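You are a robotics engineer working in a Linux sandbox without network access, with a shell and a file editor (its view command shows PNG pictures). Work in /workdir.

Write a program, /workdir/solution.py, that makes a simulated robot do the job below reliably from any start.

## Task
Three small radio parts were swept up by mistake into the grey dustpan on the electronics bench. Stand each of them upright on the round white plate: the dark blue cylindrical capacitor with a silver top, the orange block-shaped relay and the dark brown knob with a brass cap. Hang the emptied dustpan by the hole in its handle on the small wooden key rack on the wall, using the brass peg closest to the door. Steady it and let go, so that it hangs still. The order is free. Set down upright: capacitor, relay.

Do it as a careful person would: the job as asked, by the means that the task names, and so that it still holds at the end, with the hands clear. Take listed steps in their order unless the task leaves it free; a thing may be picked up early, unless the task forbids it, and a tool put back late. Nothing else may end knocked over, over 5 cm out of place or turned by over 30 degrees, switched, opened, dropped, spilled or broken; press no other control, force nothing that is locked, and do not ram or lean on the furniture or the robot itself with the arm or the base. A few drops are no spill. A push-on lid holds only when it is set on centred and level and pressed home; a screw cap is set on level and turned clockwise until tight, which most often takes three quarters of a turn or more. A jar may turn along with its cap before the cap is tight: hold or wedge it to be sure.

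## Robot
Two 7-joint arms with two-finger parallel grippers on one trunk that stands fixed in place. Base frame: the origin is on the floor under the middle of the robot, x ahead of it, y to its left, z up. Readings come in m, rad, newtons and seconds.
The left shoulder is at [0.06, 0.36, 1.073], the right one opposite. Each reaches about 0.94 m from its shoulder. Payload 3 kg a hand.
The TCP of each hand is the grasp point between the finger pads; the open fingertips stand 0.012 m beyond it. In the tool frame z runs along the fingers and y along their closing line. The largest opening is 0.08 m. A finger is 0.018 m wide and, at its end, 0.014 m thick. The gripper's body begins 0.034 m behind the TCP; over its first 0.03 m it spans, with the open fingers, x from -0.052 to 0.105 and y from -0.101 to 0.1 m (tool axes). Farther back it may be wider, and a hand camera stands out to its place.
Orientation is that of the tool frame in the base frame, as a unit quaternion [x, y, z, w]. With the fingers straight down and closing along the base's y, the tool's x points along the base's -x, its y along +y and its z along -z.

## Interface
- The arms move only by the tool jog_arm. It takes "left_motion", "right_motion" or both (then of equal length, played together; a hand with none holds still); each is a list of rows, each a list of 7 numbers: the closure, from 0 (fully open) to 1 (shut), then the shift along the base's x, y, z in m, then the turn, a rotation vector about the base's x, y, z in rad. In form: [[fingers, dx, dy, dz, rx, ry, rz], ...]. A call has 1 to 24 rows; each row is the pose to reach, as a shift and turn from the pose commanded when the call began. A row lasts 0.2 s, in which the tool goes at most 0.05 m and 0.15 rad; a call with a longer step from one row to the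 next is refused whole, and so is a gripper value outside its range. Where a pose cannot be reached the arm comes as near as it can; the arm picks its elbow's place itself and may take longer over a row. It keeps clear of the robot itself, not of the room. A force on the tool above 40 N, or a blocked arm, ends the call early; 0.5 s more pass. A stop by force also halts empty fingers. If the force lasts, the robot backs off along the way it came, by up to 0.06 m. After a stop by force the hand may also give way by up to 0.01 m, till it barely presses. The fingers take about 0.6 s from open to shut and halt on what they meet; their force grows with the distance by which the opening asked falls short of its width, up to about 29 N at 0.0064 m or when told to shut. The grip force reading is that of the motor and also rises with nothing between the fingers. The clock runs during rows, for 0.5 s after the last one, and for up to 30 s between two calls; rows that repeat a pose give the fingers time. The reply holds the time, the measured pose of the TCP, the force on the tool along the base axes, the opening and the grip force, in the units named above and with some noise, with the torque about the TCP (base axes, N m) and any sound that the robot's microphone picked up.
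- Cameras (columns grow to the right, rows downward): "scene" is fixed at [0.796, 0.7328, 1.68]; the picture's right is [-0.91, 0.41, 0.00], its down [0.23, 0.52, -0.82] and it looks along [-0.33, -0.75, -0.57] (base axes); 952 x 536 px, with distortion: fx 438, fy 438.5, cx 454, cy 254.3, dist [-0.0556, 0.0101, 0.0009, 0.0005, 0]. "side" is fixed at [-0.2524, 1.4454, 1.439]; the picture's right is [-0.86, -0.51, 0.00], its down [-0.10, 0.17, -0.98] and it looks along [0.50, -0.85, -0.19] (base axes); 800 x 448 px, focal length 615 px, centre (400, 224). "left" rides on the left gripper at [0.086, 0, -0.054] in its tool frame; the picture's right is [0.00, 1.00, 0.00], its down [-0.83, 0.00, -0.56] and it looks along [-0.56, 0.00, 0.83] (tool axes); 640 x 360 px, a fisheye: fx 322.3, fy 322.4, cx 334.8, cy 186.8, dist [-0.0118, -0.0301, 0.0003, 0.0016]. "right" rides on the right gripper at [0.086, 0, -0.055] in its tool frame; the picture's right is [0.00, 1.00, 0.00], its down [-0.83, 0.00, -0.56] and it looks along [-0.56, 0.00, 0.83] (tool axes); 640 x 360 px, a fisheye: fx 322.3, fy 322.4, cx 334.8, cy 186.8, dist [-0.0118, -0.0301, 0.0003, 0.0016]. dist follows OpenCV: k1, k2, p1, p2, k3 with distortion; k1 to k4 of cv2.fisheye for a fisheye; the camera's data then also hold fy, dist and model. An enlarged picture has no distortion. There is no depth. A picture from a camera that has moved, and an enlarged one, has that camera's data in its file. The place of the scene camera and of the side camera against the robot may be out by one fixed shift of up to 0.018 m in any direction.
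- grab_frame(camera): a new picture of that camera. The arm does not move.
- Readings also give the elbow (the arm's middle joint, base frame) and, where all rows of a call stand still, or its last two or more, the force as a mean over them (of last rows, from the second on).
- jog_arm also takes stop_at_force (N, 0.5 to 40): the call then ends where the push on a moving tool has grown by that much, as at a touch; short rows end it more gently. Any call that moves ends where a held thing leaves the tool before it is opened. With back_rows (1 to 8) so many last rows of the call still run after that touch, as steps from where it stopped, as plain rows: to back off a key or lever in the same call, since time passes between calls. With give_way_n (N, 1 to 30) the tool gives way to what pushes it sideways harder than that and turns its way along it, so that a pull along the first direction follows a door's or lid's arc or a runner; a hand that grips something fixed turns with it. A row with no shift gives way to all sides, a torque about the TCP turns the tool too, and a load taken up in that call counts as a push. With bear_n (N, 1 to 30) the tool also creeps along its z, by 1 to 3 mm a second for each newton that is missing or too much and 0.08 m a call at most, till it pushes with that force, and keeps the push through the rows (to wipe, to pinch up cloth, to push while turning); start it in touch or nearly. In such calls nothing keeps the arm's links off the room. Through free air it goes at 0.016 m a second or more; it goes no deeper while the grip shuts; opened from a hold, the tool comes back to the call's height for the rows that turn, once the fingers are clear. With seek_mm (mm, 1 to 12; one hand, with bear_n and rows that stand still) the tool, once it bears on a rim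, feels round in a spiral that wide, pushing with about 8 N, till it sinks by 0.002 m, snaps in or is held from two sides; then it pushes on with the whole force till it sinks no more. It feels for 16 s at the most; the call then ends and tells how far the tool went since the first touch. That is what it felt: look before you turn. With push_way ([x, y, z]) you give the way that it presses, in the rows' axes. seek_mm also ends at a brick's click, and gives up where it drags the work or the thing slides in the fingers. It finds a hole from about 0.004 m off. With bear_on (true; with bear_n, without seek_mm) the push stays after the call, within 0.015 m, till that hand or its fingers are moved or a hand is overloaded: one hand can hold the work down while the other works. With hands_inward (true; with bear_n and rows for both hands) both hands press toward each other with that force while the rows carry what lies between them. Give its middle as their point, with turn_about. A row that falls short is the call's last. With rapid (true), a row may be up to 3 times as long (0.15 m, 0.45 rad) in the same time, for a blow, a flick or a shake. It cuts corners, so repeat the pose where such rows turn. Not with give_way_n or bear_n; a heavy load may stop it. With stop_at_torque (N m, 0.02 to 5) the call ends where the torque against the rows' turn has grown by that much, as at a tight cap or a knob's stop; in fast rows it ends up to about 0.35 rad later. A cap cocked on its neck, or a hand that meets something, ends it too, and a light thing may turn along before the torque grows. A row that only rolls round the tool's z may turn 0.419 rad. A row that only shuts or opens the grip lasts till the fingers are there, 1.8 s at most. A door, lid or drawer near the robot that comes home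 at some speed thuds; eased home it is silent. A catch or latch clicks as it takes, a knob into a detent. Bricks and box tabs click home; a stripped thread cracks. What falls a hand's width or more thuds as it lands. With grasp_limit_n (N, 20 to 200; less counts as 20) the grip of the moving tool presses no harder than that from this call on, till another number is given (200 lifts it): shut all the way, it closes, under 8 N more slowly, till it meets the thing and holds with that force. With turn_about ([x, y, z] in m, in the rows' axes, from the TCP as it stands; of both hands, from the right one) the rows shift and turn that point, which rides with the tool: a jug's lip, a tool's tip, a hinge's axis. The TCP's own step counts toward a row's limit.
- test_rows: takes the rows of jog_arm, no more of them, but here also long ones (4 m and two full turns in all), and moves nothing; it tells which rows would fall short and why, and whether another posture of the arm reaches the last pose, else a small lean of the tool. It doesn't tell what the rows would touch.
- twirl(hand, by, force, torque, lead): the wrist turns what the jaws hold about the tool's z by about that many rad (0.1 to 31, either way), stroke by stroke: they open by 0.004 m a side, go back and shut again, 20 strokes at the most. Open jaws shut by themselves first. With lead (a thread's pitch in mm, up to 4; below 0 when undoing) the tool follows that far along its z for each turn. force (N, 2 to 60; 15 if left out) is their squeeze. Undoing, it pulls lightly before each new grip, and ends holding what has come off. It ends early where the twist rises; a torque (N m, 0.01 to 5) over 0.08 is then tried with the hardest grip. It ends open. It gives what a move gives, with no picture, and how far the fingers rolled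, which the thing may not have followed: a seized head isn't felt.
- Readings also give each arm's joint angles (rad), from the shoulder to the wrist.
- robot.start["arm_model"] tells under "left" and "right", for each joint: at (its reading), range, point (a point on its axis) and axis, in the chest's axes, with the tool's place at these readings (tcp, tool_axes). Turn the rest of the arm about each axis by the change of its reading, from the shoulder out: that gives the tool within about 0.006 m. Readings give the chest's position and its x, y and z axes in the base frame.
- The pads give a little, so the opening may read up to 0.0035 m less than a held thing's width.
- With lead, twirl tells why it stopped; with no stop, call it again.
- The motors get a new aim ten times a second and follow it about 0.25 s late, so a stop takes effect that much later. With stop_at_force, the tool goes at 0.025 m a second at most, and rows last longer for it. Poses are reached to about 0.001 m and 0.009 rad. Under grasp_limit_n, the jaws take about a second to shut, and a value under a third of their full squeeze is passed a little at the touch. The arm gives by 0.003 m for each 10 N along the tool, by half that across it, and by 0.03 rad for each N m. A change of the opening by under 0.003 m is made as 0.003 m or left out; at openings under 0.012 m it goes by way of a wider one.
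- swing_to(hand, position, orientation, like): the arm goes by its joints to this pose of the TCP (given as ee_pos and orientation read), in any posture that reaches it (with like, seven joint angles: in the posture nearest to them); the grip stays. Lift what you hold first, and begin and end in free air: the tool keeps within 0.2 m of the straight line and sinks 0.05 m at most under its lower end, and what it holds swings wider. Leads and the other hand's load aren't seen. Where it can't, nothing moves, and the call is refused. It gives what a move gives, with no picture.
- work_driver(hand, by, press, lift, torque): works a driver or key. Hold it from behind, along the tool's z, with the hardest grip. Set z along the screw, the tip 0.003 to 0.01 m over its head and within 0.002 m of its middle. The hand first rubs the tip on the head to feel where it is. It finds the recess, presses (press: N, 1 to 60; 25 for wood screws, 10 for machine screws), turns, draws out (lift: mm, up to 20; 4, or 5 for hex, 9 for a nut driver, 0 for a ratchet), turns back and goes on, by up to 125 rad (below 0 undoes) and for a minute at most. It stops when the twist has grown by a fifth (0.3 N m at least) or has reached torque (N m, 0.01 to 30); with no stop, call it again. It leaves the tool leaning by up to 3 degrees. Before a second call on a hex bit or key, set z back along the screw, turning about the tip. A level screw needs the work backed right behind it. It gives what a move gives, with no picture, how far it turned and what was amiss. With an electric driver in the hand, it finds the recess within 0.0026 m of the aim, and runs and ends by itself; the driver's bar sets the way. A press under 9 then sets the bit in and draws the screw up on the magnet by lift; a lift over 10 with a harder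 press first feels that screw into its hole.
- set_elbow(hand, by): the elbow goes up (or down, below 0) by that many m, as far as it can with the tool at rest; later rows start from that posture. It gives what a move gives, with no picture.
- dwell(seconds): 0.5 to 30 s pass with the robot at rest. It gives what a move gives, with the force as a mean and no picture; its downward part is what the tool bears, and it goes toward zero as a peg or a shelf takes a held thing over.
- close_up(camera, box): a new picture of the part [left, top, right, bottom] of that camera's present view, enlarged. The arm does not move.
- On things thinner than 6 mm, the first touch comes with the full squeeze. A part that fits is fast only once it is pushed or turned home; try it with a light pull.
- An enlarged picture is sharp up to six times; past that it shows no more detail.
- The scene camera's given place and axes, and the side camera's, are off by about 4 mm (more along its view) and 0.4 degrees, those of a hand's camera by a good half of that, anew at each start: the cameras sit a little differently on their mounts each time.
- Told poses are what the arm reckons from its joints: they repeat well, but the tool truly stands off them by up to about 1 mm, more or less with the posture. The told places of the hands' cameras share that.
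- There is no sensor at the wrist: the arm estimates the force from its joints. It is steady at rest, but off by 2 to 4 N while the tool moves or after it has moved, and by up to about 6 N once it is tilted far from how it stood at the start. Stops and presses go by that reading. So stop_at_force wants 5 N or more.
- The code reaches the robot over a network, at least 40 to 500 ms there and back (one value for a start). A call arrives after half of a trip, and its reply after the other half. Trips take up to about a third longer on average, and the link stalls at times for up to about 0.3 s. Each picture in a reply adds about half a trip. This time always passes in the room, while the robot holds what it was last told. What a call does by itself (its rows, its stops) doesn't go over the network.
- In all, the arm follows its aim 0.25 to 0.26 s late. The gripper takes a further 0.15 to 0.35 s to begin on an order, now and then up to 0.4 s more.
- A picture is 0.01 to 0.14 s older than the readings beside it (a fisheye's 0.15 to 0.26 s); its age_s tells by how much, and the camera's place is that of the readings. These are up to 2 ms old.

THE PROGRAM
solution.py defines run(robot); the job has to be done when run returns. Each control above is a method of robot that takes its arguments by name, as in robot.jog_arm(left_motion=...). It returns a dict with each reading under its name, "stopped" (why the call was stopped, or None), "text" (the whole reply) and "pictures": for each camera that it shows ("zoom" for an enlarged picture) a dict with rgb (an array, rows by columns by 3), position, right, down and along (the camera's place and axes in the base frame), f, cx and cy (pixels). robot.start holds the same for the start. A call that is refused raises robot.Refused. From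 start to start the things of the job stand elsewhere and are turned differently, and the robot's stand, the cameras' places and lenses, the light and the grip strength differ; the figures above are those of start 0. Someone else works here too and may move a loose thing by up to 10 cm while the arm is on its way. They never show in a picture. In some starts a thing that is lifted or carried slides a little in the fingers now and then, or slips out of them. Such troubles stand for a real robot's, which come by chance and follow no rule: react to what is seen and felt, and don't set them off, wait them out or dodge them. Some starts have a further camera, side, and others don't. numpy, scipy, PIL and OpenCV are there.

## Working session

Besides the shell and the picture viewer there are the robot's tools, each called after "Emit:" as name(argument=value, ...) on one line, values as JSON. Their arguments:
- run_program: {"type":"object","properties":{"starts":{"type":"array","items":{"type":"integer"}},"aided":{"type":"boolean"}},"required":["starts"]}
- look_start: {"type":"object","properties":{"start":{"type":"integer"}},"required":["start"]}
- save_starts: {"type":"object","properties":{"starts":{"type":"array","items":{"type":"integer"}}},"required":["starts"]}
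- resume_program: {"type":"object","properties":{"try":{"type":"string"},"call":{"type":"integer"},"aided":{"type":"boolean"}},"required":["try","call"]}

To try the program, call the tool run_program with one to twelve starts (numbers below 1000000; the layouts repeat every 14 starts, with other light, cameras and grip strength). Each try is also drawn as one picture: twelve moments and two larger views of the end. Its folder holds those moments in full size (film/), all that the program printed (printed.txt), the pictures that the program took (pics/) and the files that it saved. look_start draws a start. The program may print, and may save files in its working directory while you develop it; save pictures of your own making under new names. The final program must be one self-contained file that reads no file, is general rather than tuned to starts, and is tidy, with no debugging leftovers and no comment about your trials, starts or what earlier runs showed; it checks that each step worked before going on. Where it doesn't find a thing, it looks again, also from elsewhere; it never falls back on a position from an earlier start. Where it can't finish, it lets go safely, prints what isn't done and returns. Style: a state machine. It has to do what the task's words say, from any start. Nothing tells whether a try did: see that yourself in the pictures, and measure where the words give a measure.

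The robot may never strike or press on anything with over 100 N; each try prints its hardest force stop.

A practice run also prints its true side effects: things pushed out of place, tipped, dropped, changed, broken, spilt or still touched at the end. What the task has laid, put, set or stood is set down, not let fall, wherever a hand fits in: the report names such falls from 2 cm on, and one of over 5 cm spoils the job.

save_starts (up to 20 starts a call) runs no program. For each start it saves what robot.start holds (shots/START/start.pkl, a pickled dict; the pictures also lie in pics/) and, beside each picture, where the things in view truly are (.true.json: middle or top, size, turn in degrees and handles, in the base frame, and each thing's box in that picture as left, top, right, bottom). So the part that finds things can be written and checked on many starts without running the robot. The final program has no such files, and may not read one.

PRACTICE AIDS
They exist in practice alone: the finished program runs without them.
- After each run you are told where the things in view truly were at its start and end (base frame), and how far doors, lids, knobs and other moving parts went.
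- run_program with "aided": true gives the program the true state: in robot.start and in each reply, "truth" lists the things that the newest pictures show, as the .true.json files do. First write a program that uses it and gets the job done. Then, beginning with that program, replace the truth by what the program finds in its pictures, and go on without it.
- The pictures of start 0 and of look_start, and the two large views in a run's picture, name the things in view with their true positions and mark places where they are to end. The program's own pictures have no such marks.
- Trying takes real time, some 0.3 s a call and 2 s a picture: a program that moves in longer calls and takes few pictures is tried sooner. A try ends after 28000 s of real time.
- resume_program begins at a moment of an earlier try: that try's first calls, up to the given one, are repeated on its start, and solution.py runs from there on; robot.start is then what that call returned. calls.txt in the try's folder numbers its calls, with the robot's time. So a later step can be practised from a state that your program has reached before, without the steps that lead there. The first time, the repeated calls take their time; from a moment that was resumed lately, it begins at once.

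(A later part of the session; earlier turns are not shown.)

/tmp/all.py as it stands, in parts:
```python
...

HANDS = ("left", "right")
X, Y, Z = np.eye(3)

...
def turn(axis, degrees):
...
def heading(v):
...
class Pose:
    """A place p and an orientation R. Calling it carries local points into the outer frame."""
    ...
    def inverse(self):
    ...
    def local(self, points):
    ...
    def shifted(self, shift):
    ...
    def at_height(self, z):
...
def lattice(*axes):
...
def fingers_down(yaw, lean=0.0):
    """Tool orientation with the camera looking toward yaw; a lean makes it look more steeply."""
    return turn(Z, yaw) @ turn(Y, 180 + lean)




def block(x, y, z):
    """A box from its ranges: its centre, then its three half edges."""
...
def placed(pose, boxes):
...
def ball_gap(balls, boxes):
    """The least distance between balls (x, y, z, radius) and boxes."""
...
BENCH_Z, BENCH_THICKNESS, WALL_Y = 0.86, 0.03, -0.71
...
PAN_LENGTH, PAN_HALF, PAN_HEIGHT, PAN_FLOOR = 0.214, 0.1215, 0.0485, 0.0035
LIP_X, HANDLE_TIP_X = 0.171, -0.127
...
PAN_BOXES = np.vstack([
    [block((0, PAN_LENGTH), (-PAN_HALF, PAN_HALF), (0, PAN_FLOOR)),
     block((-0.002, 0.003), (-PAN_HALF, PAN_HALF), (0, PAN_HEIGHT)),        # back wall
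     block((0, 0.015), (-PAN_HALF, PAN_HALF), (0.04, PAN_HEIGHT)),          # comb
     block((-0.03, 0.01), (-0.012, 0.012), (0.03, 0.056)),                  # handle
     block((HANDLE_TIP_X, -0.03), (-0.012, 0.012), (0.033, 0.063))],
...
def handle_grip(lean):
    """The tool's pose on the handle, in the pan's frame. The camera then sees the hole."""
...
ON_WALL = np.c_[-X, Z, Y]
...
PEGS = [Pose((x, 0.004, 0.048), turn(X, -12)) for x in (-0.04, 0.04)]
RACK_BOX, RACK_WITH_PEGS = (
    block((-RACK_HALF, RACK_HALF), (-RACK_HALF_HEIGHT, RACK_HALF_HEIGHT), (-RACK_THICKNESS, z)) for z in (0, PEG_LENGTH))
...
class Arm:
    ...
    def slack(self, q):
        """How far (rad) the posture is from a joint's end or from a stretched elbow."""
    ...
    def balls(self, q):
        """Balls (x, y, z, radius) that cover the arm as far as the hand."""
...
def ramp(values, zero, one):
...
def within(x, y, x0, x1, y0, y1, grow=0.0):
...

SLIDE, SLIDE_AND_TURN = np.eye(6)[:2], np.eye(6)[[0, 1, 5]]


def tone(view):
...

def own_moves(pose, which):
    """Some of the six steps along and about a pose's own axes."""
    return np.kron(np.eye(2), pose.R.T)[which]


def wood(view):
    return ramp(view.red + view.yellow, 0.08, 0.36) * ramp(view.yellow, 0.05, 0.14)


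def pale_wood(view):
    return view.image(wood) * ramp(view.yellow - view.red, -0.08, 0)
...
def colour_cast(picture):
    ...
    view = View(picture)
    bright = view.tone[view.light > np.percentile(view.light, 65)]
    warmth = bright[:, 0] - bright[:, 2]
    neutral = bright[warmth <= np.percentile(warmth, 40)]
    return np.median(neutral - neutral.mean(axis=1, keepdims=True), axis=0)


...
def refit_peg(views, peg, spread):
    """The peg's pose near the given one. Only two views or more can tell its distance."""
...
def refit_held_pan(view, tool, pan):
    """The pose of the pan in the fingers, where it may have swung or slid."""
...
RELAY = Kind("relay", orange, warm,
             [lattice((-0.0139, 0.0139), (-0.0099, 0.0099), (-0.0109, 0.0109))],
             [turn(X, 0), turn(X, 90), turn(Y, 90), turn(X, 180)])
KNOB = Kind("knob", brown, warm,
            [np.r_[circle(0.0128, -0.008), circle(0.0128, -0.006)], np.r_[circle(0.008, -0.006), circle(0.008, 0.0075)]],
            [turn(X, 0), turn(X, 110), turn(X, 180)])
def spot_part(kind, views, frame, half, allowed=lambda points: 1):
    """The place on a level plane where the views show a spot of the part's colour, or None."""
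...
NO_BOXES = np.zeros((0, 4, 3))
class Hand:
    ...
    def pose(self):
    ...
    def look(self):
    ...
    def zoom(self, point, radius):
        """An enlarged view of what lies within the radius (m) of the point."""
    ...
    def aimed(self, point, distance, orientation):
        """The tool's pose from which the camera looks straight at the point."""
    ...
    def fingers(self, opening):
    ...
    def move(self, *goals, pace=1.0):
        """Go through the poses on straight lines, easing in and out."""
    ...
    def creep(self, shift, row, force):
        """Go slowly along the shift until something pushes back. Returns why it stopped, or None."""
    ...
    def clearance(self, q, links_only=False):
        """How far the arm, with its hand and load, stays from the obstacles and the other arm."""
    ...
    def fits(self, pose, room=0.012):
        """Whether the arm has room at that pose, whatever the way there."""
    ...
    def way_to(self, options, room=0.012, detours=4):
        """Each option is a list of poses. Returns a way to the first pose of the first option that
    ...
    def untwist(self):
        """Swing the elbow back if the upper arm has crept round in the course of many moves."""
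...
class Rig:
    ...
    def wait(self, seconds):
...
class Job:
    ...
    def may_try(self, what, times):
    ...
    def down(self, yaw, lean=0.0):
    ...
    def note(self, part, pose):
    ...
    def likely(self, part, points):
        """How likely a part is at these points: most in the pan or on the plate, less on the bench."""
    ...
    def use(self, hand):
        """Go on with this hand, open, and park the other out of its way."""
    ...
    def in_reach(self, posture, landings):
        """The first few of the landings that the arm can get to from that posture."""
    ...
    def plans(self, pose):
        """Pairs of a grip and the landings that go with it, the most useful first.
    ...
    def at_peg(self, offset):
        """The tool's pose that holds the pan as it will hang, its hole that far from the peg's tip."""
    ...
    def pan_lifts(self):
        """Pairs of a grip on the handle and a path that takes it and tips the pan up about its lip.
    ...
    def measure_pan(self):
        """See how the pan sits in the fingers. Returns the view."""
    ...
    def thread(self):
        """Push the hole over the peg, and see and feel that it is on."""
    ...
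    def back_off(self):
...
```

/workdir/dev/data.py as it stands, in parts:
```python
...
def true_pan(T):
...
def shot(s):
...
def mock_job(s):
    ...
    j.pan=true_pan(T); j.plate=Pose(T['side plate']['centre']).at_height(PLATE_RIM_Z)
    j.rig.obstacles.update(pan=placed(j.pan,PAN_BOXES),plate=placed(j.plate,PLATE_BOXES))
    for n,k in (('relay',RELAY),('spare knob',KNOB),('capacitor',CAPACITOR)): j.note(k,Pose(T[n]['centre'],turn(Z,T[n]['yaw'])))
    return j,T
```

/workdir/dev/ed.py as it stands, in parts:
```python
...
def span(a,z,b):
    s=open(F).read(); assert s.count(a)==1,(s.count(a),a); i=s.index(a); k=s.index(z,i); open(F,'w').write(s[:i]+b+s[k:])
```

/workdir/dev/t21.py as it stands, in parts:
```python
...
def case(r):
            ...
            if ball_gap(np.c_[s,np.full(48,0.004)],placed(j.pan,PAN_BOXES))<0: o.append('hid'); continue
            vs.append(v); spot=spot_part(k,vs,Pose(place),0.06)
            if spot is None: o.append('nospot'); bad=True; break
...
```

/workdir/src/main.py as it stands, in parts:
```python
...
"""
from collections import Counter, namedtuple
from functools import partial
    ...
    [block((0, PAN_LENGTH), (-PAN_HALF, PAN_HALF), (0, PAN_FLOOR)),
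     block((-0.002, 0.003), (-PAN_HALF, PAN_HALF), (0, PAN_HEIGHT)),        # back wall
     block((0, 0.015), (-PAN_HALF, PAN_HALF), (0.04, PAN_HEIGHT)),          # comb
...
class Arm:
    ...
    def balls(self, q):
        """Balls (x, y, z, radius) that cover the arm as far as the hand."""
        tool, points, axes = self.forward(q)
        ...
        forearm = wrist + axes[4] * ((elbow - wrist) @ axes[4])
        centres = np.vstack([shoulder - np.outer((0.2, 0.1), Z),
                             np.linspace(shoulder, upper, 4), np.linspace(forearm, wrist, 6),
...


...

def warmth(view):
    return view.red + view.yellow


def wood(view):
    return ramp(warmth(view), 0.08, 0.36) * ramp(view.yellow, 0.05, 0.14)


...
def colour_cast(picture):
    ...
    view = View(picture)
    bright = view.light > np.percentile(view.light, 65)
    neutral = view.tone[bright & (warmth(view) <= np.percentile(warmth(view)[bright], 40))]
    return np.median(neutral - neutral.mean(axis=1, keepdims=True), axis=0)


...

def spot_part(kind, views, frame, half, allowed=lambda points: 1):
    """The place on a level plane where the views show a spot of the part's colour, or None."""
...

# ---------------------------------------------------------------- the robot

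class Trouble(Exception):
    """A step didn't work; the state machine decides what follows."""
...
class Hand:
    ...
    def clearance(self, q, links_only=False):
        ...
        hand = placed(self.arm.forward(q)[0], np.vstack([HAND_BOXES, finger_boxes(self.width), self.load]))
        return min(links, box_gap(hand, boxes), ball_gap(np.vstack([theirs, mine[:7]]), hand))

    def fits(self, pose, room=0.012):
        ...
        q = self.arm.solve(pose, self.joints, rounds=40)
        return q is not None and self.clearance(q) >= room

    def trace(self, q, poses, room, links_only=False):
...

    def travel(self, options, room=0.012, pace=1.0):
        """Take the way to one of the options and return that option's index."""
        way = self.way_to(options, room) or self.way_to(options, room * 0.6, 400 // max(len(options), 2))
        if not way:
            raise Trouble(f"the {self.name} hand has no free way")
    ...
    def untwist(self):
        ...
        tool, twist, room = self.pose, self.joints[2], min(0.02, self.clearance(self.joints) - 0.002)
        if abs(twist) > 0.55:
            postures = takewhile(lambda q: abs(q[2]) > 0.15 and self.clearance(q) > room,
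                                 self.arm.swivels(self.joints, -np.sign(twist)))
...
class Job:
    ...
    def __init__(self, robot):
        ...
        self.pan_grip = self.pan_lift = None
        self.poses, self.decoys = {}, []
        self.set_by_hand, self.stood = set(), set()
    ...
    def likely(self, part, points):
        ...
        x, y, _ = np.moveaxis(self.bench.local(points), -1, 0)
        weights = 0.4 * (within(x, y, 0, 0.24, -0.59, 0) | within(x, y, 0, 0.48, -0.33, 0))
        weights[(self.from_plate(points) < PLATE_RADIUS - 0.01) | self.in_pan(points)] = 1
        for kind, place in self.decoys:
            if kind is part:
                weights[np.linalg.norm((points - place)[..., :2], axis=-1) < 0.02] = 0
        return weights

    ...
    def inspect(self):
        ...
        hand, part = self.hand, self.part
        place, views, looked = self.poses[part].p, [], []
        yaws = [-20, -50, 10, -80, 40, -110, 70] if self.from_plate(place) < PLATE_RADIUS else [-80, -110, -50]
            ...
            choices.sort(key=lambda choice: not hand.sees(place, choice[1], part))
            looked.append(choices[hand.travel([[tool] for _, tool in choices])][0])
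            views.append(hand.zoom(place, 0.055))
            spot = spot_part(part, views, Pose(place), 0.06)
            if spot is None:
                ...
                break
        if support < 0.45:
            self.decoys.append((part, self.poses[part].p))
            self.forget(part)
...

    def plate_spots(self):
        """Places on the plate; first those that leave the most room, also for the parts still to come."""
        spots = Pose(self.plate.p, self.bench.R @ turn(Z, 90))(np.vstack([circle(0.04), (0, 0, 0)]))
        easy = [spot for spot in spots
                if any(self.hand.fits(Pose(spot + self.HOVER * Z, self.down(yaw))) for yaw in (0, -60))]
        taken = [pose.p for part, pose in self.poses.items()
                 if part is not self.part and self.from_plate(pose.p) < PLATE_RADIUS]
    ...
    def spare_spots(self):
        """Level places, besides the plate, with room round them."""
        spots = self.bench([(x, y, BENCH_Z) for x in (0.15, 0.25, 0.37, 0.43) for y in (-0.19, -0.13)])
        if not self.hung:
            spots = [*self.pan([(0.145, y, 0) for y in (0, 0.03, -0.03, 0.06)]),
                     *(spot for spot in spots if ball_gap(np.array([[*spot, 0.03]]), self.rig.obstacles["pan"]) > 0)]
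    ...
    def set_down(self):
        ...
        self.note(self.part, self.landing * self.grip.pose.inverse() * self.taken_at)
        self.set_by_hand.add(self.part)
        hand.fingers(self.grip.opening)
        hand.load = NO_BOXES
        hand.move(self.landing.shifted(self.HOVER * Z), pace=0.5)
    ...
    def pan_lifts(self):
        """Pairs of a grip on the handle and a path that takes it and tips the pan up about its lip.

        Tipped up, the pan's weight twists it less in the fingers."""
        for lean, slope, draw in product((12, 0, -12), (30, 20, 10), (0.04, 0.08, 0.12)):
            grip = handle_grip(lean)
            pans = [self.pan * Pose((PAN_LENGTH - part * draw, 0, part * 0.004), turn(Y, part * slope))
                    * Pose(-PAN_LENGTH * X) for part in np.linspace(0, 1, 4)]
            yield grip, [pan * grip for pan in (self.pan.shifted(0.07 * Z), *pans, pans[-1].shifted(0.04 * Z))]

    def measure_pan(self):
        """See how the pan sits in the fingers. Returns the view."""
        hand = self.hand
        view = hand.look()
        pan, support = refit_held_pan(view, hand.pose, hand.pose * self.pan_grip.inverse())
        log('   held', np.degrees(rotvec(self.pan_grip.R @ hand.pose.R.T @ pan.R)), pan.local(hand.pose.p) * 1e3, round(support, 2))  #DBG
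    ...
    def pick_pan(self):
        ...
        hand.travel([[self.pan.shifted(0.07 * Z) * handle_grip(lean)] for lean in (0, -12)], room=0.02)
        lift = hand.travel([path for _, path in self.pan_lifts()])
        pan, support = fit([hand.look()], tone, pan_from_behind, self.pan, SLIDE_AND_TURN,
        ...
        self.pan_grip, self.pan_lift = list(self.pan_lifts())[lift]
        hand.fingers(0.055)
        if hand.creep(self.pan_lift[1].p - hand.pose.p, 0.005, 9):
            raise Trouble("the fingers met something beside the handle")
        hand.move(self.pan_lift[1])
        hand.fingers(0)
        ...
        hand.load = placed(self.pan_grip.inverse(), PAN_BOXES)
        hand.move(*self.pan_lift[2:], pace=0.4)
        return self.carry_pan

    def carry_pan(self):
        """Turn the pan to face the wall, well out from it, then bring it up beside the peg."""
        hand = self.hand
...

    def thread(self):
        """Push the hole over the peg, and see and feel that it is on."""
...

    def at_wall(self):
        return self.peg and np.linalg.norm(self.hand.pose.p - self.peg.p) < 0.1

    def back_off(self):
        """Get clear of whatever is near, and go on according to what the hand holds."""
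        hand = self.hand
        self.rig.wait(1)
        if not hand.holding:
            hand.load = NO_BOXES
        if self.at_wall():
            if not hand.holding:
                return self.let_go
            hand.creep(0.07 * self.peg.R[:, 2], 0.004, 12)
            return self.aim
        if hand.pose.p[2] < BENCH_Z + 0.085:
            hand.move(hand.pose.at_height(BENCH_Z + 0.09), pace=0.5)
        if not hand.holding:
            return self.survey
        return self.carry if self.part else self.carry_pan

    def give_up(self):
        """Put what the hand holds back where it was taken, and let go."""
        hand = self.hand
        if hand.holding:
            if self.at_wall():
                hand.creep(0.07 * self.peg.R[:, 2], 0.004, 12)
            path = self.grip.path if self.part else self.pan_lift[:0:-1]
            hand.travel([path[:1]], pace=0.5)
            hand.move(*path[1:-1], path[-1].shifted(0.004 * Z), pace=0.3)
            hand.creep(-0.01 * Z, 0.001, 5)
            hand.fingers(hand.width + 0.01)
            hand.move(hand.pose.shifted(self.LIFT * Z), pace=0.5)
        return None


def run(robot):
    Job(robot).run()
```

```bash
cd /workdir/dev && cat > /tmp/e.py <<'E'
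from ed import *
# shoulder housing
span('''        centres = np.vstack([shoulder - np.outer''','''

# ---------------------------------------------------------------- the robot''','''        pieces = [(shoulder - np.outer((0.2, 0.1), Z), 0.075),
                  (shoulder + np.outer((-0.07, 0.07), axes[1]), 0.06),
                  (np.linspace(shoulder, upper, 4), 0.075),
                  (elbow + np.outer((-0.045, 0.045), axes[3]), 0.065),
                  (np.linspace(forearm, wrist, 6), 0.065),
                  (wrist + np.outer((-0.05, 0.05), axes[5]), 0.06),
                  (tool(np.outer((-0.235, -0.18, -0.125), Z)), 0.052),
                  (tool([(0.045, 0, -0.125)]), 0.04)]
        return np.array([(*centre, radius) for centres, radius in pieces for centre in centres])
''')
sub('"""Balls (x, y, z, radius) that cover the arm as far as the hand."""','"""Balls (x, y, z, radius) that cover the arm from its foot to the hand."""')
sub("mine[:7]]), hand))","mine[:8]]), hand))")
sub('''     block((-0.002, 0.003), (-PAN_HALF''','''     block((LIP_X, 0.19), (-PAN_HALF, PAN_HALF), (0, 0.006)),               # lip
     block((-0.002, 0.003), (-PAN_HALF''')
sub("(0.145, y, 0)","(0.137, y, 0)")
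sub('''        return q is not None and self.clearance(q) >= room
''','''        return q is not None and self.arm.slack(q) > 0 and self.clearance(q) >= room
''')
sub('''    def travel(self, options, room=0.012, pace=1.0):
        """Take the way to one of the options and return that option's index."""
        way = self.way_to(options, room) or self.way_to(options, room * 0.6, 400 // max(len(options), 2))
''','''    def any_way_to(self, options, room=0.012):
        """A plain way to one of the options or, failing that, a narrow and winding one."""
        return self.way_to(options, room) or self.way_to(options, room * 0.6, 400 // max(len(options), 2))

    def travel(self, options, room=0.012, pace=1.0):
        """Take a way to one of the options and return that option's index."""
        way = self.any_way_to(options, room)
''')
sub('''        easy = [spot for spot in spots
                if any(self.hand.fits(Pose(spot + self.HOVER * Z, self.down(yaw))) for yaw in (0, -60))]
''','''        easy = self.easy(spots)
''')
sub('''    def plate_spots(self):''','''    def easy(self, spots):
        return [spot for spot in spots if any(
            self.hand.fits(Pose(spot, self.down(yaw)).at_height(BENCH_Z + self.LIFT)) for yaw in (0, -60))]

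    def plate_spots(self):''')
sub('''        spots = self.bench([(x, y, BENCH_Z) for x in (0.15, 0.25, 0.37, 0.43) for y in (-0.19, -0.13)])
''','''        spots = self.easy(self.bench(lattice((0.15, 0.25, 0.37, 0.43), (-0.19, -0.13), [BENCH_Z])))
''')
# decoys
sub("self.poses, self.decoys = {}, []","self.poses, self.decoys = {}, defaultdict(list)")
sub("import Counter, namedtuple","import Counter, defaultdict, namedtuple")
span('''        for kind, place in self.decoys:''','''        return weights''','''        alike = [self.poses[RELAY].p] if part is KNOB and RELAY in self.poses else []
        for place in self.decoys[part] + alike:
            weights[np.linalg.norm((points - place)[..., :2], axis=-1) < 0.02] = 0
''')
sub("within(x, y, 0, 0.24, -0.59, 0)","within(x, y, 0, 0.235, -0.59, 0)")
sub("place, views, looked = self.poses[part].p, [], []","place, views, looked, support = self.poses[part].p, [], [], 0")
sub('''            looked.append(choices[hand.travel([[tool] for _, tool in choices])][0])
''','''            way = hand.any_way_to([[tool] for _, tool in choices])
            if not way:
                break
            hand.move(*way.path)
            looked.append(choices[way.option][0])
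''')
sub("spot = spot_part(part, views, Pose(place), 0.06)","spot = spot_part(part, views, Pose(place), 0.06, lambda points: self.likely(part, points) > 0)")
sub("def spot_part(kind, views, frame, half, allowed=lambda points: 1):","def spot_part(kind, views, frame, half, allowed):")
sub('''        if support < 0.45:
            self.decoys.append((part, self.poses[part].p))''','''        if support < 0.52:
            self.decoys[part].append(self.poses[part].p)''')
sub('''        self.set_by_hand.add(self.part)
''','''        self.set_by_hand.add(self.part)
        self.decoys[self.part].clear()
''')
# pan
span('''        """Turn the pan to face the wall, well out''','''    def thread(self):''','''        """Turn the pan to face the wall, well out from it, then bring it up before the peg."""
        hand = self.hand
        self.measure_pan()
        near, *far = (self.at_peg((0, 0, 0.025)).shifted(out * self.bench.R[:, 1]) for out in (0.075, 0.3, 0.22))
        hand.travel([[pose, near] for pose in far], room=0.015, pace=0.6)
        hand.travel([[near]], pace=0.6)
        return self.aim

    def aim(self):
        """Find the peg's tip again, through the hole."""
        hand = self.hand
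        self.measure_pan()
        eye = self.peg.local(self.at_peg((0, 0, 0))(hand.finder.eye.p))
        hand.move(self.at_peg(0.022 * eye / eye[2]), pace=0.3)
        peg, support = refit_peg([hand.zoom(self.peg.p, 0.012)], self.peg, 0.003)
        log('   peg', peg_error(peg), round(support, 2))  #DBG
        if support > 0.7:
            self.peg = peg
        return self.thread

''')
sub('''        """Pairs of a grip on the handle and a path that takes it and tips the pan up about its lip.
''','''        """Pairs of a grip on the handle and the pan's poses for taking it and tipping it up about its lip.
''')
sub('''            grip = handle_grip(lean)
            pans =''','''            pans =''')
sub("yield grip, [pan * grip for pan in (self.pan.shifted(0.07 * Z), *pans, pans[-1].shifted(0.04 * Z))]","yield handle_grip(lean), [self.pan.shifted(0.07 * Z), *pans, pans[-1].shifted(0.04 * Z)]")
sub("lift = hand.travel([path for _, path in self.pan_lifts()])","lift = hand.travel([[pan * grip for pan in pans] for grip, pans in self.pan_lifts()])")
sub('''        hand.fingers(0.055)
        if hand.creep(self.pan_lift[1].p - hand.pose.p''','''        _, on_handle, *lifted = (pan * self.pan_grip for pan in self.pan_lift)
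        hand.fingers(0.055)
        if hand.creep(on_handle.p - hand.pose.p''')
sub("hand.move(self.pan_lift[1])","hand.move(on_handle)")
sub('''        hand.move(*self.pan_lift[2:], pace=0.4)
''','''        self.tries["hanging"] = 0
        hand.move(*lifted, pace=0.4)
''')
sub('''        """See how the pan sits in the fingers. Returns the view."""
        hand = self.hand
        view = hand.look()
        pan, support = refit_held_pan(view, hand''','''        """See how the pan sits in the fingers."""
        hand = self.hand
        pan, support = refit_held_pan(hand.look(), hand''')
sub('''PAN_BOXES)
        return view
''','''PAN_BOXES)
''')
span('''    def at_wall(self):''','''

def run(robot)''','''    def back_off(self):
        """Get clear of whatever is near, and go on according to what the hand holds."""
        hand = self.hand
        self.rig.wait(1)
        at_wall = self.peg and np.linalg.norm(hand.pose.p - self.peg.p) < 0.1
        if not hand.holding:
            hand.load = NO_BOXES
            if at_wall:
                return self.let_go
        elif at_wall:
            hand.creep(0.07 * self.peg.R[:, 2], 0.004, 12)
        if hand.pose.p[2] < BENCH_Z + 0.085:
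            hand.move(hand.pose.at_height(BENCH_Z + 0.09), pace=0.5)
        if not hand.holding:
            return self.survey
        if self.part:
            return self.carry
        if self.may_try("hanging", 3):
            return self.aim if at_wall else self.carry_pan
        return self.put_back

    def put_back(self):
        """Set what the hand holds down where it was taken, and let go."""
        hand = self.hand
        if hand.holding:
            above, *path, down = self.grip.path if self.part else [pan * self.pan_grip for pan in self.pan_lift[:0:-1]]
            hand.travel([[above]], pace=0.5)
            hand.move(*path, down.shifted(0.006 * Z), pace=0.3)
            hand.creep(-0.014 * Z, 0.001, 5)
            hand.fingers(hand.width + 0.01)
            hand.load = NO_BOXES
            hand.move(hand.pose.shifted(self.LIFT * Z), pace=0.5)
        return self.survey

    def give_up(self):
        self.back_off()
        self.put_back()
''')
E
PYTHONPATH=. python /tmp/e.py && cat t12.py t13.py
```

```text
Traceback (most recent call last):
  File "/tmp/e.py", line 63, in <module>
    sub("def spot_part(kind, views, frame, half, allowed=lambda points: 1):","def spot_part(kind, views, frame, half, allowed):")
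    ~~~^^^^^^^^^^^^^^^^^^^^^^^^^^^^^^^^^^^^^^^^^^^^^^^^^^^^^^^^^^^^^^^^^^^^^^^^^^^^^^^^^^^^^^^^^^^^^^^^^^^^^^^^^^^^^^^^^^^^^^^^^^
  File "/workdir/dev/ed.py", line 3, in sub
    s=open(F).read(); assert s.count(a)==1,(s.count(a),a); open(F,'w').write(s.replace(a,b))
                             ^^^^^^^^^^^^^
AssertionError: (0, 'def spot_part(kind, views, frame, half, allowed=lambda points: 1):')
```

```bash
cd /workdir && ls src /tmp/src_v3; grep -n "def spot_part" -r src /tmp/src_v3; wc -l src/main.py; git -C /workdir status 2>&1 | head -1
```

```text
/tmp/src_v3:
10_geom.py
20_shapes.py
30_arm.py
50_vision.py
60_find.py
62_rack.py
65_parts.py
70_rig.py
80_job.py

src:
main.py
/tmp/src_v3/65_parts.py:51:def spot_part(kind, views, frame, half, allowed=lambda points: 1):
1161 src/main.py
bash: line 255: git: command not found
```

```bash
cd /workdir/dev && cp /tmp/all.py ../src/main.py && cat > /tmp/e0.py <<'E'
from ed import *
sub("ramp(view.red + view.yellow, 0.08","ramp(warmth(view), 0.08")
sub('''def own_moves(pose, which):
    """Some of the six steps along and about a pose's own axes."""
    return np.kron(np.eye(2), pose.R.T)[which]
''','''def warmth(view):
    return view.red + view.yellow
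''')
sub('''SLIDE, SLIDE_AND_TURN = np.eye(6)[:2], np.eye(6)[[0, 1, 5]]

''','''def own_moves(pose, which):
    """Some of the six steps along and about a pose's own axes."""
    return np.kron(np.eye(2), pose.R.T)[which]


SLIDE, SLIDE_AND_TURN = np.eye(6)[:2], np.eye(6)[[0, 1, 5]]


# ---------------------------------------------------------------- cues
''')
sub('''    bright = view.tone[view.light > np.percentile(view.light, 65)]
    warmth = bright[:, 0] - bright[:, 2]
    neutral = bright[warmth <= np.percentile(warmth, 40)]
''','''    bright = view.light > np.percentile(view.light, 65)
    neutral = view.tone[bright & (warmth(view) <= np.percentile(warmth(view)[bright], 40))]
''')
sub('HANDS = ("left", "right")\n','')
sub('''180 + lean)




def block''','''180 + lean)


def block''')
sub(''')]]
# ------''',''')]]


# ------''')
E
sed -i 's/^# ---------------------------------------------------------------- the robot/# ---------------------------------------------------------------- pictures/' /tmp/e.py
sed -i 's/i=s.index(a); k=s.index(z,i);/i=s.index(a); k=s.index(z,i); assert k-i<5000;/' ed.py
PYTHONPATH=. python /tmp/e0.py && PYTHONPATH=. python /tmp/e.py && wc -l ../src/main.py && sed -i 's/spot_part(k,vs,Pose(place),0.06)/spot_part(k,vs,Pose(place),0.06,lambda p:1)/' t21.py && cat t12.py t13.py
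```

```text
1594 ../src/main.py
from data import *
def do_part(j,part):
    h=j.hand; j.part=part; pose=j.poses[part]; t0=time.time()
    h.travel([[h.aimed(pose.p,f,j.down(y,l))] for y in (-80,-110,-50,-20,10,40) for f,l in ((0.18,0),(0.15,0),(0.2,-20))])
    h.untwist()
    for n,(grip,landings) in enumerate(j.plans(pose)):
        way=h.way_to([grip.path]); landings=way and j.in_reach(way.posture,landings)
        if landings: break
    else:
        paths=list(islice(j.drags(pose),12))
        if not paths: raise Trouble('no drag')
        a,b,c=paths[h.travel(paths)]; j.note(part,pose.shifted(c.p-b.p)); return f'drag {np.round(j.pan.R.T@(c.p-b.p)*1e3)[:2]} off {np.round(j.pan.R.T@(b.p-pose.p)*1e3)[:2]} {time.time()-t0:.0f}s'
    h.move(*way.path); h.fingers(0.02); j.forget(part); h.load=placed(grip.pose.inverse()*pose,part.box)
    L=landings[h.travel([[t.shifted(j.HOVER*Z),t] for t in landings],room=0.008)]
    P=L*grip.pose.inverse()*pose; t=tilt(P.R[:,2]); rest=0 if t<35 else 110 if part is KNOB else 90
    if t>1: P=Pose(P.p,turn(np.cross(Z,P.R[:,2]),rest-t)@P.R)
    P=P.at_height(j.floor(P.p)-(part.points@P.R[2]).min())
    j.note(part,P); h.load=NO_BOXES; h.fingers(0.08)
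    return f'#{n} lean {grip.lean}>{tilt(-L.R[:,2]):.0f} p{len(grip.path)} at {np.round(j.bench.local(P.p)[:2],2)} tilt {t:.0f} {time.time()-t0:.0f}s'
if __name__=='__main__':
  for s in (0,3,4,10,12,13):
    j,T=mock_job(s); j.use(j.bench_hand); h=j.hand
    for pt,d,y,l in j.OVERVIEWS[:2]: print(h.travel([[h.aimed(j.bench((*pt,BENCH_Z)),d-n,j.down(y+w,l))] for n,w in product((0,.06),(0,20,-20))]),end=' ')
    print(s,*[do_part(j,p) for p in j.PARTS],sep=' | ')
from t12 import *
from multiprocessing import Pool
def case(a):
    s,k,x,y,rest,yaw=a
    j,T=mock_job(s); j.use(j.bench_hand); h=j.hand; part=j.PARTS[k]
    for pt,d,yy,l in j.OVERVIEWS[:1]: h.travel([[h.aimed(j.bench((*pt,BENCH_Z)),d,j.down(yy,l))]])
    for o,sp in zip([p for p in j.PARTS if p is not part],Pose(j.plate.p,j.bench.R@turn(Z,120))(circle(0.04,-0.002,3))): j.note(o,Pose(sp))
    R=j.pan.R@turn(Z,yaw)@part.rests[rest]; p=j.pan((x,y,0)); p[2]=j.floor(p)-(part.points@R[2]).min(); j.note(part,Pose(p,R)); o=[]
    try:
        for i in range(6):
            o.append(do_part(j,part))
            if j.from_plate(j.poses[part].p)<0.05 and tilt(j.poses[part].R[:,2])<5: break
    except Trouble as e: o.append('FAIL '+str(e))
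    return a,' | '.join(o)
if __name__=='__main__':
    s=int(sys.argv[1])
    C=[(s,k,x,y,0,0) for k in (2,) for x,y in ((0.017,-0.06),(0.021,-0.107),(0.013,-0.109),(0.03,-0.137),(0.02,0))]+[(s,1,0.02,-0.1,0,0),(s,1,0.1,0,1,0),(s,1,0.1,0,2,0),(s,2,0.1,0,2,0),(s,0,0.1,0,2,30)]
    C+=[(s,k,x,y,1,yaw) for k in (0,2) for x,y,yaw in ((0.1,-0.06,90),(0.03,-0.06,40),(0.06,-0.1,180),(-0.01,-0.24,50),(0.05,-0.15,130))]+[(s,2,0.016,-0.089,1,-90),(s,2,0.016,-0.108,1,-90),(s,2,0.013,-0.07,1,0)]
    for a,r in Pool(os.cpu_count()).imap(case,C): print(a[1:],r,flush=True)
```

```bash
cd /workdir/dev && cat > t10.py <<'E'
from data import *
from multiprocessing import Pool
def case(a):
    s,dx,swing=a
    j,T=mock_job(s); B=j.bench; t0=time.time(); o=[]
    j.pan=j.pan*Pose((dx,0.3*dx,0),turn(Z,100*dx)); j.rig.obstacles['pan']=placed(j.pan,PAN_BOXES)
    for k,sp in zip(j.PARTS,j.plate_spots()): j.note(k,Pose(sp))
    try:
        j.use(j.wall_hand); h=j.hand; facing=j.down(90,90)
        w=h.way_to([[h.aimed(B((-0.12,WALL_Y,1.3)),0.3,facing@turn(Y,n))] for n in (0,-20)],0.025,40); o+=[w.option,len(w.path)]; h.move(*w.path)
        rack=B*Pose((-0.07,WALL_Y+0.012,1.33),ON_WALL); j.rig.obstacles['rack']=placed(rack,RACK_WITH_PEGS); peg=j.peg=rack*PEGS[1]
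        for offset in ((0, 0.06, 0.12), (0, 0, 0.105)): h.travel([[Pose(peg(offset) - facing @ h.finder.eye.p, facing)]])
        h.travel([[j.pan.shifted(0.07 * Z) * handle_grip(lean)] for lean in (0, -12)], room=0.02)
        lift=h.travel([[p*g for p in ps] for g,ps in j.pan_lifts()]); j.pan_grip,j.pan_lift=list(j.pan_lifts())[lift]; o+=['lift',divmod(lift,3)]
        h.move(*[p*j.pan_grip for p in j.pan_lift[1:]]); del j.rig.obstacles['pan']; h.fingers(0.022); j.pan_grip=j.pan_grip*Pose(R=turn(Y,-swing)); h.load=placed(j.pan_grip.inverse(),PAN_BOXES)
        near,*far=(j.at_peg((0,0,0.025)).shifted(out*B.R[:,1]) for out in (0.075,0.3,0.22))
        for opts,room in (([[p,near] for p in far],0.015),([[near]],0.012)):
            w=h.way_to(opts,room)
            if not w: o+=['WILD']; w=h.any_way_to(opts,room)
            o+=[f'{w.option}/{len(w.path)}']; h.move(*w.path)
        h.move(j.at_peg((0,0,0.02)),j.at_peg((0,0,-0.025))); o+=[np.round(h.joints,1),round(h.clearance(h.joints,True),3),round(ball_gap(h.arm.balls(h.joints)[:8],placed(h.pose,h.load)),3)]
    except Exception as e: o+=[repr(e)]
    return a,o,round(time.time()-t0,1)
if __name__=='__main__':
    for a,o,t in Pool(2).imap(case,[(s,*c) for s in (0,3,4,5,7,12,13) for c in ((0,0),(0.07,0),(0,15),(0,30))]): print(*a,*o,t)
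E
OMP_NUM_THREADS=1 python t10.py; OMP_NUM_THREADS=1 python t12.py
```

```text
0 0 0 0 1 lift (1, 1) 0/1 0/1 [ 0.5 -0.1 -0.1  2.1 -1.7  1.3 -1.1] 0.062 0.422 2.1
0 0.07 0 0 1 lift (4, 2) 0/1 0/1 [ 0.6 -0.1 -0.1  2.  -1.5  1.2 -1.3] 0.053 0.419 3.1
0 0 15 0 1 lift (1, 1) 0/1 0/1 [ 0.4 -0.1 -0.   2.  -1.4  1.1 -1.3] 0.051 0.428 2.3
0 0 30 0 1 lift (1, 1) 0/1 0/1 [ 0.4 -0.1  0.   1.9 -1.1  1.1 -1.5] 0.028 0.433 2.1
3 0 0 0 1 lift (1, 2) 0/2 0/1 [ 0.4  0.1  0.1  1.9 -1.7  1.3 -1.1] 0.062 0.462 1.9
3 0.07 0 0 1 lift (7, 2) 0/1 0/1 [ 0.4  0.1  0.   1.8 -1.2  1.1 -1.4] 0.038 0.464 12.4
3 0 15 0 1 lift (1, 2) 0/2 0/1 [ 0.3  0.1  0.1  1.8 -1.4  1.2 -1.3] 0.051 0.464 2.2
3 0 30 0 1 lift (1, 2) 0/1 0/1 [ 0.4  0.1  0.1  1.7 -1.1  1.1 -1.5] 0.028 0.463 2.3
4 0 0 0 2 lift (0, 0) 0/1 0/1 [ 0.4 -1.1 -0.2  2.9 -1.7  1.9 -1.3] 0.011 0.09 2.3
4 0.07 0 0 2 lift (0, 0) 0/1 0/1 [ 0.4 -1.1 -0.2  2.9 -1.7  1.9 -1.3] -0.0 0.09 2.2
4 0 15 0 2 lift (0, 0) 0/1 0/1 [ 0.4 -1.1 -0.2  2.8 -1.5  1.9 -1.4] -0.004 0.09 2.2
4 0 30 0 2 lift (0, 0) 0/1 0/1 [ 0.4 -1.1 -0.3  2.6 -1.3  1.8 -1.4] -0.007 0.089 2.0
5 0 0 0 1 lift (0, 0) 0/1 0/1 [ 0.7 -0.3 -0.4  2.3 -1.9  1.2 -1.1] 0.062 0.374 1.1
5 0.07 0 0 1 lift (0, 2) 0/1 0/1 [ 0.8 -0.3 -0.5  2.3 -1.9  1.2 -1.1] 0.062 0.366 2.4
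5 0 15 0 1 lift (0, 0) 0/1 0/1 [ 0.7 -0.3 -0.4  2.2 -1.6  1.  -1.3] 0.051 0.374 1.0
5 0 30 0 1 lift (0, 0) 0/1 0/1 [ 0.6 -0.3 -0.4  2.1 -1.2  1.  -1.6] 0.028 0.375 1.2
7 0 0 0 1 lift (0, 2) 0/1 0/1 [ 0.5 -0.2  0.   2.3 -1.7  1.3 -1.1] 0.063 0.358 1.9
7 0.07 0 0 1 lift (1, 2) 0/1 0/1 [ 0.7 -0.2 -0.1  2.3 -1.7  1.4 -1.1] 0.062 0.347 2.2
7 0 15 0 1 lift (0, 2) 0/1 0/1 [ 0.5 -0.3  0.   2.2 -1.4  1.2 -1.3] 0.051 0.36 1.8
7 0 30 0 1 lift (0, 2) 0/1 0/1 [ 0.4 -0.3 -0.   2.1 -1.1  1.1 -1.5] 0.028 0.362 1.9
12 0 0 0 2 lift (1, 1) 0/2 0/1 [ 0.6 -0.1  0.   2.1 -1.6  1.5 -1.1] 0.063 0.372 2.1
12 0.07 0 0 2 lift (4, 2) 0/2 0/1 [ 0.7 -0.1 -0.   2.1 -1.4  1.4 -1.2] 0.053 0.368 3.7
12 0 15 0 2 lift (1, 1) 0/2 0/1 [ 0.6 -0.1  0.1  2.1 -1.4  1.3 -1.3] 0.051 0.377 2.0
12 0 30 0 2 lift (1, 1) 0/2 0/1 [ 0.5 -0.1  0.1  2.  -1.1  1.3 -1.4] 0.028 0.378 2.1
13 0 0 0 2 lift (1, 2) 0/2 0/1 [ 0.5  0.1  0.   1.9 -1.7  1.4 -1.1] 0.062 0.438 2.2
13 0.07 0 0 2 lift (7, 2) 0/1 0/1 [ 0.5  0.  -0.   1.8 -1.2  1.2 -1.4] 0.038 0.441 12.7
13 0 15 0 2 lift (1, 2) 0/2 0/1 [ 0.5  0.   0.1  1.9 -1.4  1.3 -1.3] 0.051 0.44 2.1
13 0 30 0 2 lift (1, 2) 0/2 0/1 [ 0.4  0.   0.1  1.8 -1.1  1.2 -1.5] 0.028 0.44 2.1
0 0 0 | #0 lean 0>0 p2 at [ 0.09 -0.42] tilt 0 1s | #0 lean 0>0 p2 at [ 0.05 -0.47] tilt 0 1s | #0 lean 0>0 p2 at [ 0.11 -0.5 ] tilt 0 1s
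0 0 3 | #0 lean 0>0 p2 at [ 0.06 -0.49] tilt 0 1s | #0 lean 0>0 p2 at [ 0.1  -0.55] tilt 0 1s | #0 lean 0>0 p2 at [ 0.13 -0.49] tilt 0 1s
0 1 4 | #51 lean -20>20 p3 at [ 0.09 -0.49] tilt 0 17s | #0 lean 0>0 p2 at [ 0.05 -0.44] tilt 0 2s | #0 lean 0>0 p2 at [ 0.13 -0.44] tilt 0 1s
0 0 10 | #0 lean 0>0 p2 at [ 0.08 -0.47] tilt 0 2s | #0 lean 0>0 p2 at [ 0.09 -0.54] tilt 0 1s | #0 lean 0>0 p2 at [ 0.14 -0.5 ] tilt 0 4s
0 0 12 | #0 lean 0>0 p2 at [ 0.11 -0.4 ] tilt 0 1s | #0 lean 0>0 p2 at [ 0.07 -0.45] tilt 0 1s | #0 lean 0>0 p2 at [ 0.13 -0.48] tilt 0 1s
0 0 13 | #0 lean 0>0 p2 at [ 0.12 -0.4 ] tilt 0 1s | #0 lean 0>0 p2 at [ 0.08 -0.45] tilt 0 1s | #0 lean 0>0 p2 at [ 0.14 -0.48] tilt 0 1s
```

```bash
cd /workdir/dev && cat > /tmp/t.py <<'E'
from data import *
for s in range(14):
    d,T=shot(s); pan=true_pan(T); print(s,*[np.round(pan.local(T[n]['centre'])*1e3) for n in ('relay','spare knob','capacitor')])
j,T=mock_job(4); j.use(j.bench_hand); h=j.hand
for r,ns in (('012_4',(37,39,41)),('016_4',(98,))):
  P=pics(r)
  for n in ns:
    q=P[n]['joints']; b=h.arm.balls(q); g=[ball_gap(x[None],j.rig.obstacles['furniture']) for x in b]; k=np.argmin(g); print(r,n,q,k,round(g[k],3),j.bench.local(b[k,:3]),round(ball_gap(b[:8],placed(Pose(*P[n]['tool'])*handle_grip(12).inverse(),PAN_BOXES)),3))
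E
PYTHONPATH=. OMP_NUM_THREADS=1 python /tmp/t.py
```

```text
Traceback (most recent call last):
  File "/tmp/t.py", line 1, in <module>
    from data import *
  File "/workdir/dev/data.py", line 3, in <module>
    from mont import mont
  File "/workdir/dev/mont.py", line 1, in <module>
    import cv2,numpy as np,sys
ModuleNotFoundError: No module named 'cv2'
```

```bash
cd /workdir/dev && cp /tmp/t.py tt.py && OMP_NUM_THREADS=1 python tt.py
```

```text
0 [159.   0.  16.] [100.  21.  12.] [41.  1. 16.]
1 [160.  -1.  16.] [101.  20.  12.] [41. -1. 16.]
2 [159.   0.  16.] [100.  21.  12.] [41.  1. 16.]
3 [159.   0.  16.] [101.  20.  12.] [40.  0. 16.]
4 [160.   0.  16.] [101.  20.  12.] [41.  0. 16.]
5 [160.  -1.  16.] [101.  20.  12.] [41. -1. 16.]
6 [159.   0.  16.] [101.  20.  12.] [40.  0. 16.]
7 [159.  -0.  16.] [101.  20.  12.] [41.  1. 16.]
8 [159.   0.  16.] [100.  21.  12.] [41.  1. 16.]
9 [160.  -1.  16.] [101.  20.  12.] [41. -1. 16.]
10 [159.  -0.  16.] [101.  20.  12.] [41.  1. 16.]
11 [159.  -0.  16.] [101.  20.  12.] [41.  1. 16.]
12 [159.  -0.  16.] [101.  20.  12.] [40.  0. 16.]
13 [159.   0.  16.] [100.  21.  12.] [40.  0. 16.]
012_4 37 [ 0.187 -1.183  0.209  2.894 -1.333  1.798 -1.426] 2 0.073 [-0.338 -0.535  1.073] 0.022
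012_4 39 [ 0.136 -1.082  0.127  2.861 -1.412  1.738 -1.363] 2 0.072 [-0.341 -0.536  1.073] 0.059
012_4 41 [ 0.094 -1.133 -0.021  2.916 -1.573  1.651 -1.361] 2 0.072 [-0.344 -0.536  1.073] 0.091
016_4 98 [ 0.332 -1.145  0.129  2.883 -1.375  1.93  -1.372] 8 0.044 [-0.578 -0.579  1.283] 0.018
```

```bash
cd /workdir/dev && cat > tt.py <<'E'
from data import *
j,T=mock_job(4); j.use(j.bench_hand); h=j.hand
for pt,d,y,l in j.OVERVIEWS[:2]: print(h.travel([[h.aimed(j.bench((*pt,BENCH_Z)),d-n,j.down(y+w,l))] for n,w in product((0,.06),(0,20,-20))]),h.joints)
part=j.part=RELAY; pose=j.poses[part]
h.untwist()
print(h.travel([[h.aimed(pose.p,f,j.down(y,l))] for y in (-80,-110,-50,-20,10,40) for f,l in ((0.18,0),(0.15,0),(0.2,-20))]),h.joints)
h.untwist(); print(h.joints, j.bench.local(j.plate.p))
for n,(grip,landings) in enumerate(islice(j.plans(pose),8)):
    way=h.way_to([grip.path]); L=list(landings); print(n,round(heading(j.bench.R.T@grip.pose.R[:,1])-90),grip.lean,bool(way),len(L),way and len(j.in_reach(way.posture,L)), way and way.posture)
E
OMP_NUM_THREADS=1 python tt.py; grep -A6 "STATE pick relay" ../runs/012_start4/log.txt ../runs/016_start4/log.txt | head -16 | cut -c1-170
```

```text
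0 [0.054 0.031 0.307 1.744 0.111 1.694 0.351]
1 [ 0.194 -0.012  0.496  1.986 -0.087  1.181  1.765]
0 [ 0.149  0.506  0.359  1.662 -0.202  1.011  1.965]
[ 0.149  0.506  0.359  1.662 -0.202  1.011  1.965] [ 0.089 -0.448  0.88 ]
0 0 0 False 135 None None
1 0 0 False 225 None None
2 0 20 False 115 None None
3 0 -20 False 102 None None
4 -90 0 False 225 None None
5 0 20 False 147 None None
6 0 -20 False 131 None None
7 -90 0 False 225 None None
../runs/012_start4/log.txt:STATE pick relay 19.3 5 call 7
../runs/012_start4/log.txt-   way right 0 1 4 1 0.012 [ 0.154  0.419  0.301  1.952 -0.553  0.534  0.896]
../runs/012_start4/log.txt-   grip -3 (np.float64(0.04647100958386752), np.float64(0.003145507260638003), -20) 2 8
../runs/012_start4/log.txt-   pic 7
../runs/012_start4/log.txt-   still there 0.79
../runs/012_start4/log.txt-   width 0.0281
../runs/012_start4/log.txt-      moved relay [0.668, -0.08, 0.938] 88.0 3
--
../runs/016_start4/log.txt:STATE pick relay 17.8 3 call 8
../runs/016_start4/log.txt-   way right 0 1 4 1 0.012 [ 0.078  0.428  0.38   1.952 -0.6    0.541  0.904]
../runs/016_start4/log.txt-   grip -2 (np.float64(0.046183558835084244), -20, np.float64(-126.8141186512996)) 2 8
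../runs/016_start4/log.txt-   pic 8
../runs/016_start4/log.txt-   still there 0.81
../runs/016_start4/log.txt-   width 0.0279
../runs/016_start4/log.txt-      moved relay [0.669, -0.081, 0.938] 89.0 4
--
```

```bash
cd /workdir/dev && python - <<'E'
from ed import *
sub("if abs(twist) > 0.55:","if abs(twist) > 0.3:")
sub("lambda q: abs(q[2]) > 0.15 and","lambda q: q[2] * twist > 0 and")
E
OMP_NUM_THREADS=1 python tt.py;  OMP_NUM_THREADS=1 timeout 550 python t13.py 4 | cut -c1-260
```

```text
0 [0.054 0.031 0.307 1.744 0.111 1.694 0.351]
1 [ 0.194 -0.012  0.496  1.986 -0.087  1.181  1.765]
0 [ 0.482  0.479 -0.034  1.665  0.018  0.998  1.833]
[ 0.482  0.479 -0.034  1.665  0.018  0.998  1.833] [ 0.089 -0.448  0.88 ]
0 0 0 True 135 5 [ 0.276  0.506  0.178  1.704 -0.106  0.941  0.495]
1 0 0 True 225 7 [ 0.276  0.506  0.178  1.704 -0.106  0.941  0.495]
2 0 20 True 115 0 [ 0.239  0.727  0.218  1.303 -0.002  1.444  0.427]
3 0 -20 True 102 8 [ 0.368  0.398  0.073  1.971 -0.377  0.482  0.74 ]
4 -90 0 True 225 8 [ 0.488  0.499 -0.067  1.706  0.039  0.937  1.978]
5 0 20 True 147 1 [ 0.239  0.727  0.218  1.303 -0.002  1.444  0.427]
6 0 -20 True 131 8 [ 0.368  0.398  0.073  1.971 -0.377  0.482  0.74 ]
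7 -90 0 True 225 8 [ 0.488  0.499 -0.067  1.706  0.039  0.937  1.978]
(2, 0.017, -0.06, 0, 0) #0 lean 20>20 p3 at [ 0.05 -0.45] tilt 0 2s
(2, 0.021, -0.107, 0, 0) drag [20. 35.] off [ 7. 10.] 4s | #0 lean 0>0 p2 at [ 0.05 -0.45] tilt 0 2s
(2, 0.013, -0.109, 0, 0) drag [52. 30.] off [15. 15.] 5s | #0 lean 0>0 p2 at [ 0.05 -0.45] tilt 0 1s
(2, 0.03, -0.137, 0, 0) #0 lean 0>0 p2 at [ 0.05 -0.45] tilt 0 1s
(2, 0.02, 0, 0, 0) #0 lean 20>20 p3 at [ 0.05 -0.45] tilt 0 2s
(1, 0.02, -0.1, 0, 0) drag [28. 28.] off [ 7. 14.] 2s | #0 lean 0>0 p2 at [ 0.09 -0.45] tilt 0 1s
(1, 0.1, 0, 1, 0) #0 lean 0>0 p2 at [ 0.24 -0.13] tilt 110 10s | #0 lean -12>50 p2 at [ 0.24 -0.19] tilt 48 1s | #10 lean 0>0 p2 at [ 0.24 -0.19] tilt 110 13s | #6 lean -12>50 p2 at [ 0.24 -0.19] tilt 48 4s | FAIL the right hand fell short of its goal
(1, 0.1, 0, 2, 0) #73 lean 36>30 p2 at [ 0.37 -0.13] tilt 114 8s | #62 lean 0>0 p2 at [ 0.37 -0.13] tilt 110 94s | #0 lean -30>50 p2 at [ 0.24 -0.19] tilt 30 1s | #0 lean 0>0 p2 at [ 0.05 -0.45] tilt 0 2s
(2, 0.1, 0, 2, 0) #73 lean 36>30 p2 at [ 0.37 -0.13] tilt 114 12s | #56 lean 0>0 p2 at [ 0.37 -0.13] tilt 90 81s | #0 lean -30>50 p2 at [ 0.24 -0.19] tilt 10 1s | #0 lean 0>0 p2 at [ 0.05 -0.45] tilt 0 2s
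(0, 0.1, 0, 2, 30) #24 lean 20>20 p2 at [ 0.24 -0.19] tilt 90 63s | #0 lean 50>30 p2 at [ 0.37 -0.13] tilt 10 1s | FAIL the right hand has no free way
(0, 0.1, -0.06, 1, 90) drag [10. 39.] off [0. 0.] 215s | #44 lean 0>0 p2 at [ 0.24 -0.19] tilt 90 131s | #0 lean 50>30 p2 at [ 0.37 -0.19] tilt 10 1s | FAIL the right hand has no free way
(0, 0.03, -0.06, 1, 40) #0 lean 20>20 p3 at [ 0.24 -0.16] tilt 90 12s | #0 lean -30>50 p2 at [ 0.24 -0.19] tilt 10 2s | #0 lean 0>0 p2 at [ 0.05 -0.45] tilt 0 2s
(0, 0.06, -0.1, 1, 180) #2 lean 20>20 p3 at [ 0.24 -0.19] tilt 90 12s | #0 lean -12>50 p2 at [ 0.24 -0.19] tilt 28 1s | #0 lean 0>0 p2 at [ 0.05 -0.45] tilt 0 2s
(0, -0.01, -0.24, 1, 50) #18 lean -20>20 p3 at [ 0.24 -0.13] tilt 90 51s | #6 lean -23>43 p2 at [ 0.24 -0.22] tilt 24 3s | #3 lean 0>0 p2 at [ 0.05 -0.45] tilt 0 5s
(0, 0.05, -0.15, 1, 130) FAIL no drag
(2, 0.1, -0.06, 1, 90) drag [40.  0.] off [-1.  0.] 135s | FAIL the right hand has no free way
(2, 0.03, -0.06, 1, 40) #0 lean 0>0 p3 at [ 0.24 -0.16] tilt 90 10s | #0 lean -30>50 p2 at [ 0.24 -0.19] tilt 10 1s | #0 lean 0>0 p2 at [ 0.05 -0.45] tilt 0 2s
(2, 0.06, -0.1, 1, 180) #1 lean 0>0 p2 at [ 0.24 -0.13] tilt 90 7s | #0 lean -12>50 p2 at [ 0.24 -0.19] tilt 28 1s | #0 lean 0>0 p2 at [ 0.05 -0.45] tilt 0 2s
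```

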